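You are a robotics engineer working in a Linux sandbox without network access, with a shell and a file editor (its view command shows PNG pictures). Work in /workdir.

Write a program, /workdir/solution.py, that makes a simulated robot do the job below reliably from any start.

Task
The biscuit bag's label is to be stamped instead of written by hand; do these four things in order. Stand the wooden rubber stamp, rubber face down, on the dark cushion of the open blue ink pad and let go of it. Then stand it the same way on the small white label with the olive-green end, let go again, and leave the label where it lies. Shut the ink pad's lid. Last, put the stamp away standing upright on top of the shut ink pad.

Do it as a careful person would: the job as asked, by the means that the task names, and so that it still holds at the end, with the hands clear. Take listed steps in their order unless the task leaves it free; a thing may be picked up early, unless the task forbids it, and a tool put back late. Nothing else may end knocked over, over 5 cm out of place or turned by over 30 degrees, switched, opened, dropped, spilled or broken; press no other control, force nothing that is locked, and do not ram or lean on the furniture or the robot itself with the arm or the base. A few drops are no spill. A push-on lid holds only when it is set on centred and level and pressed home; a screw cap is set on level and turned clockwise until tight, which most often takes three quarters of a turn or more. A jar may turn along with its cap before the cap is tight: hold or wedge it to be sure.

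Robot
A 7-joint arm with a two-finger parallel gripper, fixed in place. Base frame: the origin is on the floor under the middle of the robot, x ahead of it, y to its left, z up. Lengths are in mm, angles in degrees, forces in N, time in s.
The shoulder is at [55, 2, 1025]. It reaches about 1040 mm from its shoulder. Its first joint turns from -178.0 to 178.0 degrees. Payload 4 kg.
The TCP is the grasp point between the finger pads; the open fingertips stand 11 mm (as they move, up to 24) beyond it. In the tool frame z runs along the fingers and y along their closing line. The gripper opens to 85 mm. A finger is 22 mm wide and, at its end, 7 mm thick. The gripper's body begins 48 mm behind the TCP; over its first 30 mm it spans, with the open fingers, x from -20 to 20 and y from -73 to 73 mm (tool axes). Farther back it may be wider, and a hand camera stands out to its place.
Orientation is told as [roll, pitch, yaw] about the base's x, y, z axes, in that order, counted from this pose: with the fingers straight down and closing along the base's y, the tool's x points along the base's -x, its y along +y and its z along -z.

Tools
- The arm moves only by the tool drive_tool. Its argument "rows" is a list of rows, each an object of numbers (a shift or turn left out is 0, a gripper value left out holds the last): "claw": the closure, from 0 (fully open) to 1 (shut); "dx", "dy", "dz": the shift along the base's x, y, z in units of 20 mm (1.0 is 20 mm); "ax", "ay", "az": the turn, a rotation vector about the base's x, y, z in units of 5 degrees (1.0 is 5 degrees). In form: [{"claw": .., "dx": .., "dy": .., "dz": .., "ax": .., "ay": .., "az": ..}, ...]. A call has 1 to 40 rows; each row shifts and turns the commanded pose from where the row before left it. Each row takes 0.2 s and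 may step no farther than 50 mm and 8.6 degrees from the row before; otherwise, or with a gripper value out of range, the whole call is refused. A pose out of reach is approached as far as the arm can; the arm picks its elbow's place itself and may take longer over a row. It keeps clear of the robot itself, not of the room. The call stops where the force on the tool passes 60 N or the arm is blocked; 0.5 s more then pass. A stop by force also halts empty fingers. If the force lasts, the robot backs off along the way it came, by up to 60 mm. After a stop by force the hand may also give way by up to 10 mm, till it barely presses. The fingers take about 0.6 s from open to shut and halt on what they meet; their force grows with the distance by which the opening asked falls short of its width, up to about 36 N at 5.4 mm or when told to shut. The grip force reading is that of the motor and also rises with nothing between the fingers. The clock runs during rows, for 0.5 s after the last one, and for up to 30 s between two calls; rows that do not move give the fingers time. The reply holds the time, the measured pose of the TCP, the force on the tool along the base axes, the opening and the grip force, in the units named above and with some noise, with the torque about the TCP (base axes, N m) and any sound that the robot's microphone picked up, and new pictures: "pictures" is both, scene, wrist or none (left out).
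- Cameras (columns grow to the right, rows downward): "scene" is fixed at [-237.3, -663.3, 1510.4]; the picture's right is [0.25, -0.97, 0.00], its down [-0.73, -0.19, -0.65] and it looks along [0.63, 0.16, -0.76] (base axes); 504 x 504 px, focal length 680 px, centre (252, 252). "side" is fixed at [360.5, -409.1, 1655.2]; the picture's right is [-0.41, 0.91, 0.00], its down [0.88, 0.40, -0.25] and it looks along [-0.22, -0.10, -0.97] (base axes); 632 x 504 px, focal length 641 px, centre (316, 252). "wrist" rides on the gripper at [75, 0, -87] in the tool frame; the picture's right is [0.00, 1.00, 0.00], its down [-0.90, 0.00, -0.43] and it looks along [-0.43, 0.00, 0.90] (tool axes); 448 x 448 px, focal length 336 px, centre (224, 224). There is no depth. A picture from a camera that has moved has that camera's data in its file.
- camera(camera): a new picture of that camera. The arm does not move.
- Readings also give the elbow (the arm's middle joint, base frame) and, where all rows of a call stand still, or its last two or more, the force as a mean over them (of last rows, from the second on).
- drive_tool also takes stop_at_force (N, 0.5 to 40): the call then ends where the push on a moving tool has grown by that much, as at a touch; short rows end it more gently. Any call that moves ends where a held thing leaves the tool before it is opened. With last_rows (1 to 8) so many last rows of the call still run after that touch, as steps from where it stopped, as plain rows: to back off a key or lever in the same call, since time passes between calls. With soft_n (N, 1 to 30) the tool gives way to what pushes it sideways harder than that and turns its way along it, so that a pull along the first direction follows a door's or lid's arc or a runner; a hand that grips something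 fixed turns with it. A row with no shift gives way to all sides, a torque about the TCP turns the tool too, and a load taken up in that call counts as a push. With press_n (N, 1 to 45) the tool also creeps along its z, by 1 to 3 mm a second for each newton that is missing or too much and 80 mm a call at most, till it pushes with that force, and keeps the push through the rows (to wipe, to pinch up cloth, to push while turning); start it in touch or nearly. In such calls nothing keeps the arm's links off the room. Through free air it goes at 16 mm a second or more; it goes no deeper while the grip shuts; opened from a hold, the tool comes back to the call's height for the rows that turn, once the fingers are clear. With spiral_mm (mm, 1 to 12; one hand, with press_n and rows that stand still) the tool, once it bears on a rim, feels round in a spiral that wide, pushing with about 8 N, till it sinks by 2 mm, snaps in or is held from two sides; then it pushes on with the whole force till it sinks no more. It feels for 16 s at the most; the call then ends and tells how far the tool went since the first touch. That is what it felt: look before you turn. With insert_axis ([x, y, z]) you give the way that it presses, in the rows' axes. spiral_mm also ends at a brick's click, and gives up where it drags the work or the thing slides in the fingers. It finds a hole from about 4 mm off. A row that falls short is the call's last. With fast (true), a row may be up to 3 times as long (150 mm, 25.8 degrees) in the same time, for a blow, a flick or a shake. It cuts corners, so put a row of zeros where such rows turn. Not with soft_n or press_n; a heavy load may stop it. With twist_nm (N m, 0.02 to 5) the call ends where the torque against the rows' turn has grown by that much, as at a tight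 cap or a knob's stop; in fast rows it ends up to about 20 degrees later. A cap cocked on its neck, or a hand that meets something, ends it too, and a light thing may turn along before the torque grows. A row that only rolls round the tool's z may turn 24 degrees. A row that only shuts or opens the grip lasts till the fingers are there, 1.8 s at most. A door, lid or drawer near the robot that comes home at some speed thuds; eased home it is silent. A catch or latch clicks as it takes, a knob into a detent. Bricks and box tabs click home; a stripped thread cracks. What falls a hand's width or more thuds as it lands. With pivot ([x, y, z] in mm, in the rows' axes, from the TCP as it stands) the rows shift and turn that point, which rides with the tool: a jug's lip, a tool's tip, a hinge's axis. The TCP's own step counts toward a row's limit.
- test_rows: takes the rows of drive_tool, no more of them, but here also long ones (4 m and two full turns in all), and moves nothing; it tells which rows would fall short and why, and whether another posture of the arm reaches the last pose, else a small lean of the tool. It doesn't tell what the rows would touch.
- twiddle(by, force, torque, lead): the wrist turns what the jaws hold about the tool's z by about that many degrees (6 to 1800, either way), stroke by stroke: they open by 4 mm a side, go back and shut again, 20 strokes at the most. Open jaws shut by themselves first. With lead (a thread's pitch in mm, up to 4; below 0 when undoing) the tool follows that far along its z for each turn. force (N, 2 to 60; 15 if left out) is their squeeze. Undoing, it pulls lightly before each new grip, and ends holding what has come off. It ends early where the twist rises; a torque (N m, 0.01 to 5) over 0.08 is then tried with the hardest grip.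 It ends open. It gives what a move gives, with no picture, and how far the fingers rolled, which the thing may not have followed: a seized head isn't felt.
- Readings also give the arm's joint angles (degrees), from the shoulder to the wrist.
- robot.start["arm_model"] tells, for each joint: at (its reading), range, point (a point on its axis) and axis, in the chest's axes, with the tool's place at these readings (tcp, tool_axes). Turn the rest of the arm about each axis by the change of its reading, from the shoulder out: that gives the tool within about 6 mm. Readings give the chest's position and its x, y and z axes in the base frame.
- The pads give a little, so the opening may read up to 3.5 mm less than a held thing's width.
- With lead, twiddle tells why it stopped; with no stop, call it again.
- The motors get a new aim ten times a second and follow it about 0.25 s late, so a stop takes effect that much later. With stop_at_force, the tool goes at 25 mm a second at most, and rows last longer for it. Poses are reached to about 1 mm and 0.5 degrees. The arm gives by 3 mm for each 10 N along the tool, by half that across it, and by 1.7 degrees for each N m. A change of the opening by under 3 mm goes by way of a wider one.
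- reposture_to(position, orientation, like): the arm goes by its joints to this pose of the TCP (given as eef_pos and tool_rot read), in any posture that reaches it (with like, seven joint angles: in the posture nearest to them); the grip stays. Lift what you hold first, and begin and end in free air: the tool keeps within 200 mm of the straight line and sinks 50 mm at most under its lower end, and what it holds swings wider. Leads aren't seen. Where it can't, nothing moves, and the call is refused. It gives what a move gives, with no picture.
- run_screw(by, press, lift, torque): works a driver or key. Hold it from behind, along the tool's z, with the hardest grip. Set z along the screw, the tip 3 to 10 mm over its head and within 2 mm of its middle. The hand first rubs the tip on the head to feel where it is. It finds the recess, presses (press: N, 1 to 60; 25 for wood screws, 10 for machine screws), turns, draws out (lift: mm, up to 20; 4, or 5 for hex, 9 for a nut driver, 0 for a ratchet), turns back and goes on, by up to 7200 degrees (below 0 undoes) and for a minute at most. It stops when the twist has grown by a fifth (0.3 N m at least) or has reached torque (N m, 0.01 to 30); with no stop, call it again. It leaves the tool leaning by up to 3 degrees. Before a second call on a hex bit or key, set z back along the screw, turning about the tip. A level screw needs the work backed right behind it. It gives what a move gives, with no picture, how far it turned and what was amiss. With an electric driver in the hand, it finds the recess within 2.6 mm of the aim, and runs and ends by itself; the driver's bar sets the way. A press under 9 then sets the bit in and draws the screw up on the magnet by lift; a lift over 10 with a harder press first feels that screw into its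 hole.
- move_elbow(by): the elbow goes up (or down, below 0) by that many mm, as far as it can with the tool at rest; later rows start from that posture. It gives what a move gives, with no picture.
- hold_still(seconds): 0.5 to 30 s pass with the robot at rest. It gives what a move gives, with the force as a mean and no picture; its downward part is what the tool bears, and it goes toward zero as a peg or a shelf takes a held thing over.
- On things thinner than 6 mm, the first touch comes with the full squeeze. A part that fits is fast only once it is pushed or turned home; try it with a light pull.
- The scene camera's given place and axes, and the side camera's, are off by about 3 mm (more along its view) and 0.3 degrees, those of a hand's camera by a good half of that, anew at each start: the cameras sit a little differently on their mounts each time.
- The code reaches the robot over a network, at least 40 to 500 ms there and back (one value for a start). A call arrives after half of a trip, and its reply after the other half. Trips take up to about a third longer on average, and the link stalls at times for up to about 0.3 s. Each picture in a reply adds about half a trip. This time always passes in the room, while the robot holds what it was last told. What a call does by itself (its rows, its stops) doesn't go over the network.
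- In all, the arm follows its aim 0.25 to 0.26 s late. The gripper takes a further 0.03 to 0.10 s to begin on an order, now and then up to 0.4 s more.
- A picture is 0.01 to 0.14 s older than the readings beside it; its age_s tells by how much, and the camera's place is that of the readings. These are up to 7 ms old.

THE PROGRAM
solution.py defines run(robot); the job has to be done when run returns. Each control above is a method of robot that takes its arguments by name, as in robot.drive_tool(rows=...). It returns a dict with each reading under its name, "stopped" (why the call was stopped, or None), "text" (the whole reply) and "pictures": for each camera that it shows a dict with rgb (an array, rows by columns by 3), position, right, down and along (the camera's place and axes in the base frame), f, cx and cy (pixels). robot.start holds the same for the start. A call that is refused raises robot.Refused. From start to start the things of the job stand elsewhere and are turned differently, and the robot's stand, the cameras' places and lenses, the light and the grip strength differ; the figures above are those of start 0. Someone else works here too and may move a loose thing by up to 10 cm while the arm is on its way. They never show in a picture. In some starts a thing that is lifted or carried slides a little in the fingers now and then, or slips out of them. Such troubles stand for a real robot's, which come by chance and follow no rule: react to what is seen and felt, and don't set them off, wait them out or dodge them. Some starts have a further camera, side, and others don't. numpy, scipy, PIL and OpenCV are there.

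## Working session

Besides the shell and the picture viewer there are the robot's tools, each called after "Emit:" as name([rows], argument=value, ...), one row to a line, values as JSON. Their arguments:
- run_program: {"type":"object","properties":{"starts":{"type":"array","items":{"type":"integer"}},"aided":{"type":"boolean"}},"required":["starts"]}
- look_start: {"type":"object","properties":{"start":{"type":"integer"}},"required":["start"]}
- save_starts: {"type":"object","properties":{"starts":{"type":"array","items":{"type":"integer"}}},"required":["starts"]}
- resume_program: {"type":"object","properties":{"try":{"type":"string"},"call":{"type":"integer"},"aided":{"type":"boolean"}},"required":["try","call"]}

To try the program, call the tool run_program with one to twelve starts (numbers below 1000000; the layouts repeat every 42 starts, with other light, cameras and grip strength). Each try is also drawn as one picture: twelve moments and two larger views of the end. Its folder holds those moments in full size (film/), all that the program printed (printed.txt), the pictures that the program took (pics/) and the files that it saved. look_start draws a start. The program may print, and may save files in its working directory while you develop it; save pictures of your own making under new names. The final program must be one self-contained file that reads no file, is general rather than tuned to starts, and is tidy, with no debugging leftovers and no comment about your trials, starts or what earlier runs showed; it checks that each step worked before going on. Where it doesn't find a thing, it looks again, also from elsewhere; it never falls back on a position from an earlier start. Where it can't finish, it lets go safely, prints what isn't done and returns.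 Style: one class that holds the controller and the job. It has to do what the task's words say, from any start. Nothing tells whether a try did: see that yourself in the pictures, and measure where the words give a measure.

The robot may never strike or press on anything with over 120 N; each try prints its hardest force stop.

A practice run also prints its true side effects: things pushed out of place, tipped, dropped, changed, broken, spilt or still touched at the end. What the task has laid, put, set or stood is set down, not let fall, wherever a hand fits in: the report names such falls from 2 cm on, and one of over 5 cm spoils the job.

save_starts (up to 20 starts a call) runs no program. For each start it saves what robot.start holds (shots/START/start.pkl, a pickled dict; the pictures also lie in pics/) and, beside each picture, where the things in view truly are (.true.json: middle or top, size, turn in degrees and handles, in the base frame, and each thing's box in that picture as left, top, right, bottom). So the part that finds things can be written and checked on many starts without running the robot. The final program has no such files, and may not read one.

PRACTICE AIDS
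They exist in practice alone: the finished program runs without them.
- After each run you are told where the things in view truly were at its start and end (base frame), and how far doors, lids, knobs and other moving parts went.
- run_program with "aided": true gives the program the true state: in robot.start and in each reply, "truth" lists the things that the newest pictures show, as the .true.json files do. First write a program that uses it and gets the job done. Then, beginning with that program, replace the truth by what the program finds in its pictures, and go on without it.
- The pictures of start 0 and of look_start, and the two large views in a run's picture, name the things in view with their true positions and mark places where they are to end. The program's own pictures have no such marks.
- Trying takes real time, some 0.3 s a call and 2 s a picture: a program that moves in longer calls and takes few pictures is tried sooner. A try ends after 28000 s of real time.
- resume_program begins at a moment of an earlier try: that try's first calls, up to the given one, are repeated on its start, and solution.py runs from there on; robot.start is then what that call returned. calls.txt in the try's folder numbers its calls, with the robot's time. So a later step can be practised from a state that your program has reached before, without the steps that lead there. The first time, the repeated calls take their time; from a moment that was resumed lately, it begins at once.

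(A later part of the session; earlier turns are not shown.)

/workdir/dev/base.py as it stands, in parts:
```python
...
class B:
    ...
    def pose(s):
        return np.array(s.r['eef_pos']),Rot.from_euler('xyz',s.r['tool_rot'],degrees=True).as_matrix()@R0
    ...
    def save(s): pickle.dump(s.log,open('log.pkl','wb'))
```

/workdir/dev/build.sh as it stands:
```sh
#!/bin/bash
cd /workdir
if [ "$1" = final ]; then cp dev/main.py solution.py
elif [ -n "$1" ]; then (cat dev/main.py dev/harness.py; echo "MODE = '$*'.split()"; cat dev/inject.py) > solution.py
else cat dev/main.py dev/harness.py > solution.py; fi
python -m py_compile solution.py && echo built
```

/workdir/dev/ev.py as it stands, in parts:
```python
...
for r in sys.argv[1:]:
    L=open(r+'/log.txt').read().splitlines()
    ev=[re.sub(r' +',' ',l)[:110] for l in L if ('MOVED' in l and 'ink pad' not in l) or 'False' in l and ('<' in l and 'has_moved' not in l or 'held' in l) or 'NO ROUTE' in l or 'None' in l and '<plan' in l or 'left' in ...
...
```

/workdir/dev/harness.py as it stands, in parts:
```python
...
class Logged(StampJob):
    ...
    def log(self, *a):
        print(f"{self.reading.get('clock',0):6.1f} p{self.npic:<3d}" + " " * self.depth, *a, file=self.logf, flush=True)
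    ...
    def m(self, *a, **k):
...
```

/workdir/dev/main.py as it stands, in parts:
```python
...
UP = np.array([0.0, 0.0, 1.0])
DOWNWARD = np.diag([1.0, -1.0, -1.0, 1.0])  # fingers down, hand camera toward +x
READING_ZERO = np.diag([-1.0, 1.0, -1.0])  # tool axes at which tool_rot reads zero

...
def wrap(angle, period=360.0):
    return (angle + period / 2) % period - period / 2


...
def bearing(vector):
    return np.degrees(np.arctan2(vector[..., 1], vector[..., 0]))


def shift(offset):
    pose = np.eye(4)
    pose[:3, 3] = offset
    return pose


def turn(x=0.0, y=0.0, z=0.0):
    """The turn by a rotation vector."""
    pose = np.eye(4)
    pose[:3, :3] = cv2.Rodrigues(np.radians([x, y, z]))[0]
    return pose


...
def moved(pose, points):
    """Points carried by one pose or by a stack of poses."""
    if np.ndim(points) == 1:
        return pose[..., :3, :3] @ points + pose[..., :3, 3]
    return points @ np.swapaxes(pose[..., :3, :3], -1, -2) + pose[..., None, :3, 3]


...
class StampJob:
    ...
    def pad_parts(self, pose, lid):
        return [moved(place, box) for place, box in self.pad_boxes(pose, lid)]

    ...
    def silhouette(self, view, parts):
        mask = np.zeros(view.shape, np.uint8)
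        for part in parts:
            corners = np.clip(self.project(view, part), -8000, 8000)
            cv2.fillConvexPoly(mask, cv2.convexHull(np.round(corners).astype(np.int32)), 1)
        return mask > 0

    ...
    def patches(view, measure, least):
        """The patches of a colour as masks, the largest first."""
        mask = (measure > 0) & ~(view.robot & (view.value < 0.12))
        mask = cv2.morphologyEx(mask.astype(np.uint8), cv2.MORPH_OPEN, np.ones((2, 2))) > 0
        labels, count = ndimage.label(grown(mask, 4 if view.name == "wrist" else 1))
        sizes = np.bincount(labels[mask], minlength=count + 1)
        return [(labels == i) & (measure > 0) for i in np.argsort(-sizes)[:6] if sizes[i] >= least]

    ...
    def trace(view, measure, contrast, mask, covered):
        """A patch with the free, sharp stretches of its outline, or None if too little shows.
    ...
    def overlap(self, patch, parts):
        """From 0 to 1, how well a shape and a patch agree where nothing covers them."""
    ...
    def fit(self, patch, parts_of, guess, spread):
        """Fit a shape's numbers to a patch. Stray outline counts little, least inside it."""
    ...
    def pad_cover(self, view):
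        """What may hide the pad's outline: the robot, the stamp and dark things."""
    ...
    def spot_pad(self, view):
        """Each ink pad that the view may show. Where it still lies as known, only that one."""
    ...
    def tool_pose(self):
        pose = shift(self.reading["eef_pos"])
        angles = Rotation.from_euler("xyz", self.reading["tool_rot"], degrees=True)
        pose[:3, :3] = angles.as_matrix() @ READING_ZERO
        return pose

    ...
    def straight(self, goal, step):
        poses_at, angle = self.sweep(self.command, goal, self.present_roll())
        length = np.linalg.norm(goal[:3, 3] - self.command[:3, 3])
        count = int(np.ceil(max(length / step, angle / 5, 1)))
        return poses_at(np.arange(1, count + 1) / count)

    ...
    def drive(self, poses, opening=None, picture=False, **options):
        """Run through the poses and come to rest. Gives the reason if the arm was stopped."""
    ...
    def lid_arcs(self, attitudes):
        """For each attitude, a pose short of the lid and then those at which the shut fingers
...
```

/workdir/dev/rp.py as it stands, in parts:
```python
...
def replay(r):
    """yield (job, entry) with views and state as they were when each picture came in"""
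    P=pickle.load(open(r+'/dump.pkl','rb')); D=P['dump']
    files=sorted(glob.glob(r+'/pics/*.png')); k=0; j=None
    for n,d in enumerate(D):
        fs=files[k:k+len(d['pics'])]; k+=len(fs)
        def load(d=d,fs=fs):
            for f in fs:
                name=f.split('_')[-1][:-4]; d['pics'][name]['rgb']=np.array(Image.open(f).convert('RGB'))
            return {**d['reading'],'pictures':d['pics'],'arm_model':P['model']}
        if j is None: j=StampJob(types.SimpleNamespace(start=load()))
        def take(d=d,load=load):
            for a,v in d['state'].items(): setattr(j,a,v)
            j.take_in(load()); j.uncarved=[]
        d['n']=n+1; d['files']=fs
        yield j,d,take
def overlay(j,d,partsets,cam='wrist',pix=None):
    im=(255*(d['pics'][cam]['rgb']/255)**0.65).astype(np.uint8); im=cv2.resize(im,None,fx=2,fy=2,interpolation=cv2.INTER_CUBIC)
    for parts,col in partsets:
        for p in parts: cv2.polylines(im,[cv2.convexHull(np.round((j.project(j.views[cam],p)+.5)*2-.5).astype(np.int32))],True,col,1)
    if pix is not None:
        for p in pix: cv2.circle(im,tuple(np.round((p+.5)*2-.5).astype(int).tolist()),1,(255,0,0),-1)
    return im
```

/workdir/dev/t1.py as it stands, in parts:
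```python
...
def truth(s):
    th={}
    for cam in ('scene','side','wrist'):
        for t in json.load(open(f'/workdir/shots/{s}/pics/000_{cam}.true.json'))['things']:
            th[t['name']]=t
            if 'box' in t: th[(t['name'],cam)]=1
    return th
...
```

View /workdir/dev/a.png

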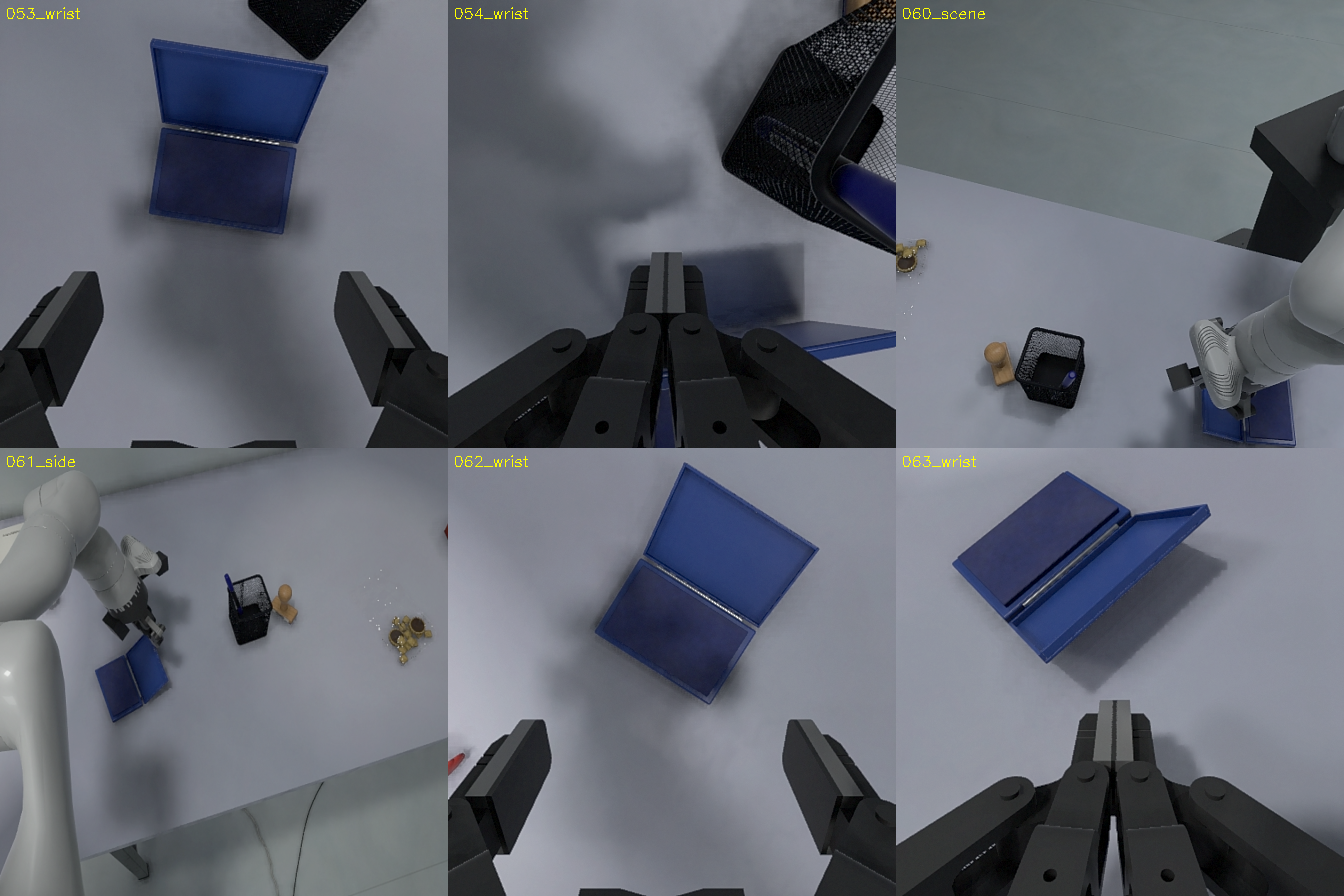

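```bash
cd /workdir; cat > dev/t13.py <<'E'
import sys; sys.path.insert(0,'/workdir/dev')
from rp import *
import re
rows=[]
for r in sys.argv[1:]:
    if not os.path.exists(r+'/dump.pkl'): continue
    L=open(r+'/log.txt').read().split('\n')
    i=[k for k,l in enumerate(L) if '<plan_push' in l]
    if not i: continue
    l=L[i[0]]; p=int(re.search(r' p(\d+)',l).group(1)); m=re.search(r'\]\), (-?\d+)\)',l); aside=int(m.group(1)) if m else 0
    D=pickle.load(open(r+'/dump.pkl','rb'))['dump']
    try:
        d=D[p]; rd=d['reading']; R=Rotation.from_euler("xyz", rd["tool_rot"], degrees=True).as_matrix()@READING_ZERO
        pad=d['state']['pad']; loc=pad[:3,:3].T@R
        end=D[-1]['state']['pad']; t0=d['truth'].get('ink pad'); t1=D[-1]['truth'].get('ink pad')
        mv=pad[:3,:3].T@(np.subtract(t1['centre'],t0['centre']) if t0 else (end-pad)[:3,3])
        rot=wrap(t1['yaw']-t0['yaw'] if t0 else bearing(end[:3,0])-bearing(pad[:3,0]),180)
        rows.append((np.hypot(*mv[:2]),r[5:],aside,np.round(loc[:,2],2),np.round(loc[:,1],2),np.round(mv[:2]),round(rot,1),len(i),bool(t0)))
    except Exception as e: print(r,'ERR',e)
for x in sorted(rows,key=lambda x:-x[0]): print(f"{x[0]:5.1f}",*x[1:])
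E
python dev/t13.py runs/01[0-8]_*
```

```text
161.9 018_start279 -38 [ 0.21  0.2  -0.96] [ 0.98 -0.04  0.21] [ -95. -131.] -25.0 2 True
  9.2 011_start0 0 [ 0.01 -0.54 -0.84] [-1.   -0.03  0.01] [ 2. -9.] 1.0 1 True
  8.4 015_start1301 0 [ 0.29 -0.46 -0.84] [-0.84 -0.54  0.  ] [-0. -8.] -0.5 1 False
  7.1 011_start5 0 [ 0.01 -0.54 -0.84] [-1.   -0.   -0.01] [-0. -7.] 0.0 1 True
  6.5 015_start5077 0 [-0.02 -0.5  -0.86] [ 1.   -0.05  0.  ] [ 1. -6.] -0.2 1 False
  6.1 014_start22 0 [-0.04 -0.54 -0.84] [-1.    0.08 -0.01] [ 1. -6.] -1.0 1 True
  6.0 014_start40 0 [-0.09 -0.54 -0.84] [-0.99  0.17 -0.  ] [ 0. -6.] -1.0 1 True
  6.0 012_start8 0 [-0.27 -0.43 -0.86] [ 0.84 -0.54  0.  ] [-0. -6.] 0.0 1 True
  5.5 015_start2468 0 [ 0.14 -0.64 -0.76] [-0.98 -0.21 -0.01] [ 2. -5.] 0.0 1 False
  5.4 014_start30 0 [-0.   -0.5  -0.87] [ 1. -0. -0.] [-1. -5.] 0.0 1 True
  4.5 018_start33333 -38 [ 0.22  0.2  -0.96] [ 0.98 -0.04  0.21] [-1. -4.] 3.0 1 True
  4.1 018_start153 -38 [ 0.21  0.2  -0.96] [ 0.98 -0.04  0.21] [-0. -4.] 3.0 1 True
  4.1 014_start31 0 [-0.28 -0.47 -0.84] [-0.86  0.51 -0.  ] [ 0. -4.] -1.0 1 True
  4.1 014_start37 0 [-0.03 -0.5  -0.87] [ 1.   -0.05 -0.  ] [ 0. -4.] 0.0 1 True
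  4.0 011_start111 -38 [ 0.21  0.2  -0.96] [ 0.98 -0.04  0.2 ] [ 1. -4.] 3.0 1 True
  4.0 016_start69 -38 [ 0.21  0.2  -0.96] [ 0.98 -0.06  0.2 ] [ 1. -4.] 3.0 1 True
  3.6 013_start15 0 [-0.01 -0.41 -0.91] [-1.    0.03  0.  ] [-1. -3.] 0.0 2 True
  3.2 012_start10 0 [-0.25 -0.52 -0.82] [-0.97  0.16  0.19] [ 0. -3.] -1.0 1 True
  3.2 011_start2 0 [ 0.12 -0.53 -0.84] [-0.97 -0.23 -0.  ] [ 0. -3.] 0.0 1 True
  3.2 017_start153 -38 [ 0.21  0.2  -0.96] [ 0.98 -0.04  0.2 ] [-1. -3.] 2.0 1 True
  3.2 017_start33333 -38 [ 0.    0.01 -1.  ] [ 1.   -0.02  0.  ] [-1. -3.] 2.0 1 True
  3.1 015_start9123 0 [ 0.07 -0.54 -0.84] [-0.99 -0.13 -0.  ] [ 1. -3.] 0.3 1 False
  3.0 017_start237 -38 [ 0.21  0.2  -0.96] [ 0.98 -0.05  0.21] [ 0. -3.] 2.0 1 True
  2.7 015_start47001 0 [ 0.19 -0.47 -0.86] [ 0.92  0.39 -0.  ] [-1. -3.] 0.2 1 False
  2.2 015_start123456 0 [-0.6  -0.24 -0.76] [-0.37  0.93 -0.  ] [-2. -2.] -0.7 1 False
  2.2 015_start777001 0 [ 0.44 -0.49 -0.76] [-0.74 -0.67  0.  ] [ 2. -1.] -0.4 1 False
  2.0 011_start7 0 [ 0.   -0.41 -0.91] [-1.    0.01 -0.  ] [ 1. -2.] 0.0 1 True
  2.0 012_start11 0 [-0.01 -0.55 -0.84] [-1.    0.02  0.  ] [ 1. -2.] 0.0 1 True
  2.0 013_start13 0 [-0.24 -0.22 -0.94] [ 0.07 -0.98  0.21] [ 0. -2.] 0.0 2 True
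  1.4 011_start3 0 [ 0.11 -0.49 -0.86] [ 0.97  0.23 -0.  ] [-1. -1.] 0.0 1 True
  1.4 013_start14 0 [ 0.21 -0.24 -0.95] [ 0.18  0.96 -0.2 ] [-1. -1.] 0.0 2 True
  1.4 014_start34 0 [-0.37 -0.16 -0.91] [-0.4   0.92  0.  ] [-0. -1.] -1.0 1 True
  1.4 014_start35 0 [-0.01 -0.26 -0.97] [ 1.   -0.03  0.  ] [-0. -1.] 0.0 1 True
  1.4 015_start20011 0 [ 0.21 -0.2  -0.96] [ 0.   -0.98  0.21] [-1. -0.] 0.5 1 False
  1.0 014_start14 0 [-0.03 -0.21 -0.98] [ 0.09  0.97 -0.21] [-1. -1.] 0.0 1 True
  1.0 014_start33 0 [-0.01 -0.2  -0.98] [ 0.05  0.98 -0.2 ] [-0. -1.] 0.0 1 True
  1.0 014_start36 0 [ 0.49 -0.43 -0.76] [-0.66 -0.75 -0.  ] [ 1. -0.] 1.0 1 True
  1.0 013_start12 38 [-0.23  0.24 -0.94] [-0.97 -0.12  0.21] [ 0. -1.] 0.0 2 True
```

```bash
cd /workdir; cat > dev/xp.py <<'E'

# ---------------- lid experiment
class Xp(StampJob):
    def __init__(self, robot):
        self.robot = robot; self.reading = robot.start; self.command = self.tool_pose()
        self.shoulder = np.array([55., -2, 1024.7]); self.upper_arm, self.forearm, self.hand_length = 420.77, 314.42, 309.5
        self.table = 750.; self.truth = {}
    def take_in(self, reply):
        if "eef_pos" in reply: self.reading = reply
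        for t in reply.get("truth") or []: self.truth[t["name"]] = t
    def state(self, tag, cam="scene"):
        self.take_in(self.robot.camera(camera=cam))
        p, l = self.truth["ink pad"], self.truth["ink pad lid"]
        inv = np.linalg.inv(self.pad)
        print(tag, "tip", np.round(moved(inv @ self.tool_pose(), 24 * UP), 1), "pad", np.round(moved(inv, np.array(p["centre"], float)), 1), round(wrap(p["yaw"] - bearing(self.pad[:3, 0]), 180)), "tilt", p.get("tilt"), "lid", l["now"], "F", self.reading["wrist_force"])
def run(robot):
    j = Xp(robot)
    j.pad = shift(PADAT[:3]) @ turn(z=PADAT[3]); j.lid = PADAT[4]
    experiment(j)
E
cat > dev/x1.py <<'E'
PADAT = (286.6, -581.4, 749.7, 171.2, 116)
def experiment(j):
    att = j.command.copy(); att[:3, 3] = 0
    poses = shift(-38 * j.pad[:3, 0]) @ j.lid_arcs(att[None])[0][0]
    path = [*j.straight(poses[1], 6), *poses[2:]]
    j.state("start")
    n = len(path) - len(poses[2:])
    j.drive(path[:n], stop_at_force=8); j.state("down")
    for i in range(n, n + 16, 2):
        j.drive(path[i:i + 2], stop_at_force=8); j.state(i - n)
E
cat dev/main.py dev/xp.py dev/x1.py > solution.py; head -3 runs/018_start279/calls.txt
```

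```text
1 7.6 s drive_tool
2 12.2 s drive_tool
3 17.0 s drive_tool
```

Emit:
resume_program(try="runs/018_start279", call=39, aided=true)

```text
start 279: the program ran to its end; ended at 168 s after 19 calls; force stops 0; side effects: ink pad was pushed out of place; ink pad lid is still touched; picture: runs/019_start279/film.png
truly, at the start (base frame, mm): rubber stamp middle [146.0, -538.0, 789.0], turned 123.0 degrees; ink pad middle [289.0, -581.0, 757.0], turned 171.0 degrees; sticky label middle [161.0, -793.0, 752.0], turned 172.0 degrees; ink pad lid middle [280.0, -638.0, 788.0], turned to 115.1 degrees (shut 0.0, open 180.0)
truly, at the end (base frame, mm): rubber stamp middle [162.0, -792.0, 791.0], turned 171.0 degrees; ink pad middle [370.0, -527.0, 757.0], turned 150.0 degrees; sticky label middle [161.0, -793.0, 752.0], turned 172.0 degrees; ink pad lid middle [341.0, -576.0, 789.0], turned to 113.7 degrees (shut 0.0, open 180.0); blue marker pen middle [258.0, -727.0, 822.0], turned -102.0 degrees; blue marker cap middle [247.0, -738.0, 768.0], turned -102.0 degrees; mesh pen holder middle [219.0, -728.0, 796.0], turned -131.0 degrees; backing paper middle [161.0, -793.0, 750.0], turned 172.0 degrees; kitchen scale tare button middle [659.0, -533.0, 769.0], slid to -0.0 (shut 0.0, open 2.0); kitchen scale middle [760.0, -548.0, 759.0], turned -131.0 degrees
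truly, parts that move: ink pad lid turns from 0 (shut) to 180 (open) degrees: 115.1 at the start, 113.7 to 115.3 on the way, 113.7 at the end; kitchen scale tare button slides from 0 (shut) to 2 (open) mm: -0 at the start, -0 to -0 on the way, -0 at the end
start tip [-47.  107.9  55.9] pad [-2.3 -0.8  7.3] 0 tilt 0 lid 115.2 F [-0.8, -0.3, -0.1]
down tip [-38.1 115.4  14.7] pad [-69.7 -55.7   7.3] -19 tilt 0 lid 115.3 F [0.4, 0.5, 0.2]
0 tip [-37.8 104.3  32.4] pad [-69.7 -55.7   7.3] -19 tilt 0 lid 115.3 F [0.3, 0.2, 0.7]
2 tip [-38.2  81.8  49.7] pad [-69.7 -55.7   7.3] -19 tilt 0 lid 115.3 F [-0.1, -0.1, 0.3]
4 tip [-37.8  69.1  57.7] pad [-69.7 -55.7   7.3] -19 tilt 0 lid 115.3 F [0.0, -0.6, -1.3]
6 tip [-37.8  56.1  63.5] pad [-69.7 -55.7   7.3] -19 tilt 0 lid 115.3 F [-0.7, 0.9, 0.5]
8 tip [-37.5  43.2  65.4] pad [-69.7 -55.7   7.3] -19 tilt 0 lid 115.3 F [-0.8, 0.3, 1.2]
10 tip [-38.   33.6  65.1] pad [-69.7 -55.7   7.3] -19 tilt 0 lid 115.3 F [0.8, -0.3, 0.0]
12 tip [-37.9  23.2  63.8] pad [-71.4 -58.    7.3] -20 tilt 0 lid 115.0 F [-0.7, -0.1, 1.3]
14 tip [-38.5  13.3  60.8] pad [-74.1 -66.5   7.3] -21 tilt 0 lid 113.7 F [0.1, 0.2, -0.6]
```

```bash
cd /workdir; cat > dev/x1.py <<'E'
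PADAT = (286.6, -581.4, 749.7, 171.2, 116)
def experiment(j):
    att = j.command.copy(); att[:3, 3] = 0
    poses = shift(-38 * j.pad[:3, 0]) @ j.lid_arcs(att[None])[0][0]
    path = j.straight(poses[1], 4)
    j.state("start")
    for i, p in enumerate(path):
        j.drive([p], stop_at_force=8, picture=True); j.state(i); print("   ", j.reading["joint angles"], j.reading.get("sound"))
        if abs(j.truth["ink pad"]["centre"][0] - 289) > 20: break
E
cat dev/main.py dev/xp.py dev/x1.py > solution.py
```

```text
(no output)
```

Emit:
resume_program(try="runs/018_start279", call=39, aided=true)

```text
start 279: the program ran to its end; ended at 158 s after 11 calls; force stops 0; side effects: none; picture: runs/020_start279/film.png
truly, at the start (base frame, mm): rubber stamp middle [146.0, -538.0, 789.0], turned 123.0 degrees; ink pad middle [289.0, -581.0, 757.0], turned 171.0 degrees; sticky label middle [161.0, -793.0, 752.0], turned 172.0 degrees; ink pad lid middle [280.0, -638.0, 788.0], turned to 115.1 degrees (shut 0.0, open 180.0)
truly, at the end (base frame, mm): rubber stamp middle [162.0, -792.0, 791.0], turned 171.0 degrees; ink pad middle [364.0, -537.0, 757.0], turned 152.0 degrees; ink pad lid middle [337.0, -588.0, 788.0], turned to 115.3 degrees (shut 0.0, open 180.0); blue marker pen middle [258.0, -727.0, 822.0], turned -102.0 degrees; blue marker cap middle [247.0, -738.0, 768.0], turned -102.0 degrees; mesh pen holder middle [219.0, -728.0, 796.0], turned -131.0 degrees; chocolate tart middle [-90.0, -873.0, 756.0], turned -117.0 degrees
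truly, parts that move: ink pad lid turns from 0 (shut) to 180 (open) degrees: 115.1 at the start, 115.1 to 115.3 on the way, 115.3 at the end
start tip [-47.  107.9  55.9] pad [-2.3 -0.8  7.3] 0 tilt 0 lid 115.2 F [-0.8, -0.3, -0.1]
0 tip [-45.9 108.6  53. ] pad [-2.3 -0.8  7.3] 0 tilt 0 lid 115.2 F [0.4, 0.5, 0.2]
    [-62.2, 75.2, 2.5, 16.6, 14.5, 85.7, -38.0] None
1 tip [-45.4 109.1  48. ] pad [-2.3 -0.8  7.3] 0 tilt 0 lid 115.2 F [1.0, -0.1, -0.1]
    [-62.2, 75.6, 2.5, 16.6, 14.4, 85.4, -38.0] None
2 tip [-44.4 110.   44.9] pad [-2.3 -0.8  7.3] 0 tilt 0 lid 115.2 F [0.3, 0.0, -0.6]
    [-62.3, 75.6, 2.5, 17.2, 14.4, 84.8, -38.1] None
3 tip [-44.2 111.5  41.1] pad [-2.3 -0.8  7.3] 0 tilt 0 lid 115.2 F [0.5, -0.3, -0.3]
    [-62.4, 76.0, 2.5, 16.9, 14.4, 84.6, -38.1] None
4 tip [-43.3 111.8  37. ] pad [-69.7 -55.7   7.3] -19 tilt 0 lid 115.3 F [0.0, 0.4, 0.0]
    [-62.5, 76.1, 2.5, 17.5, 14.4, 84.0, -38.2] None
```

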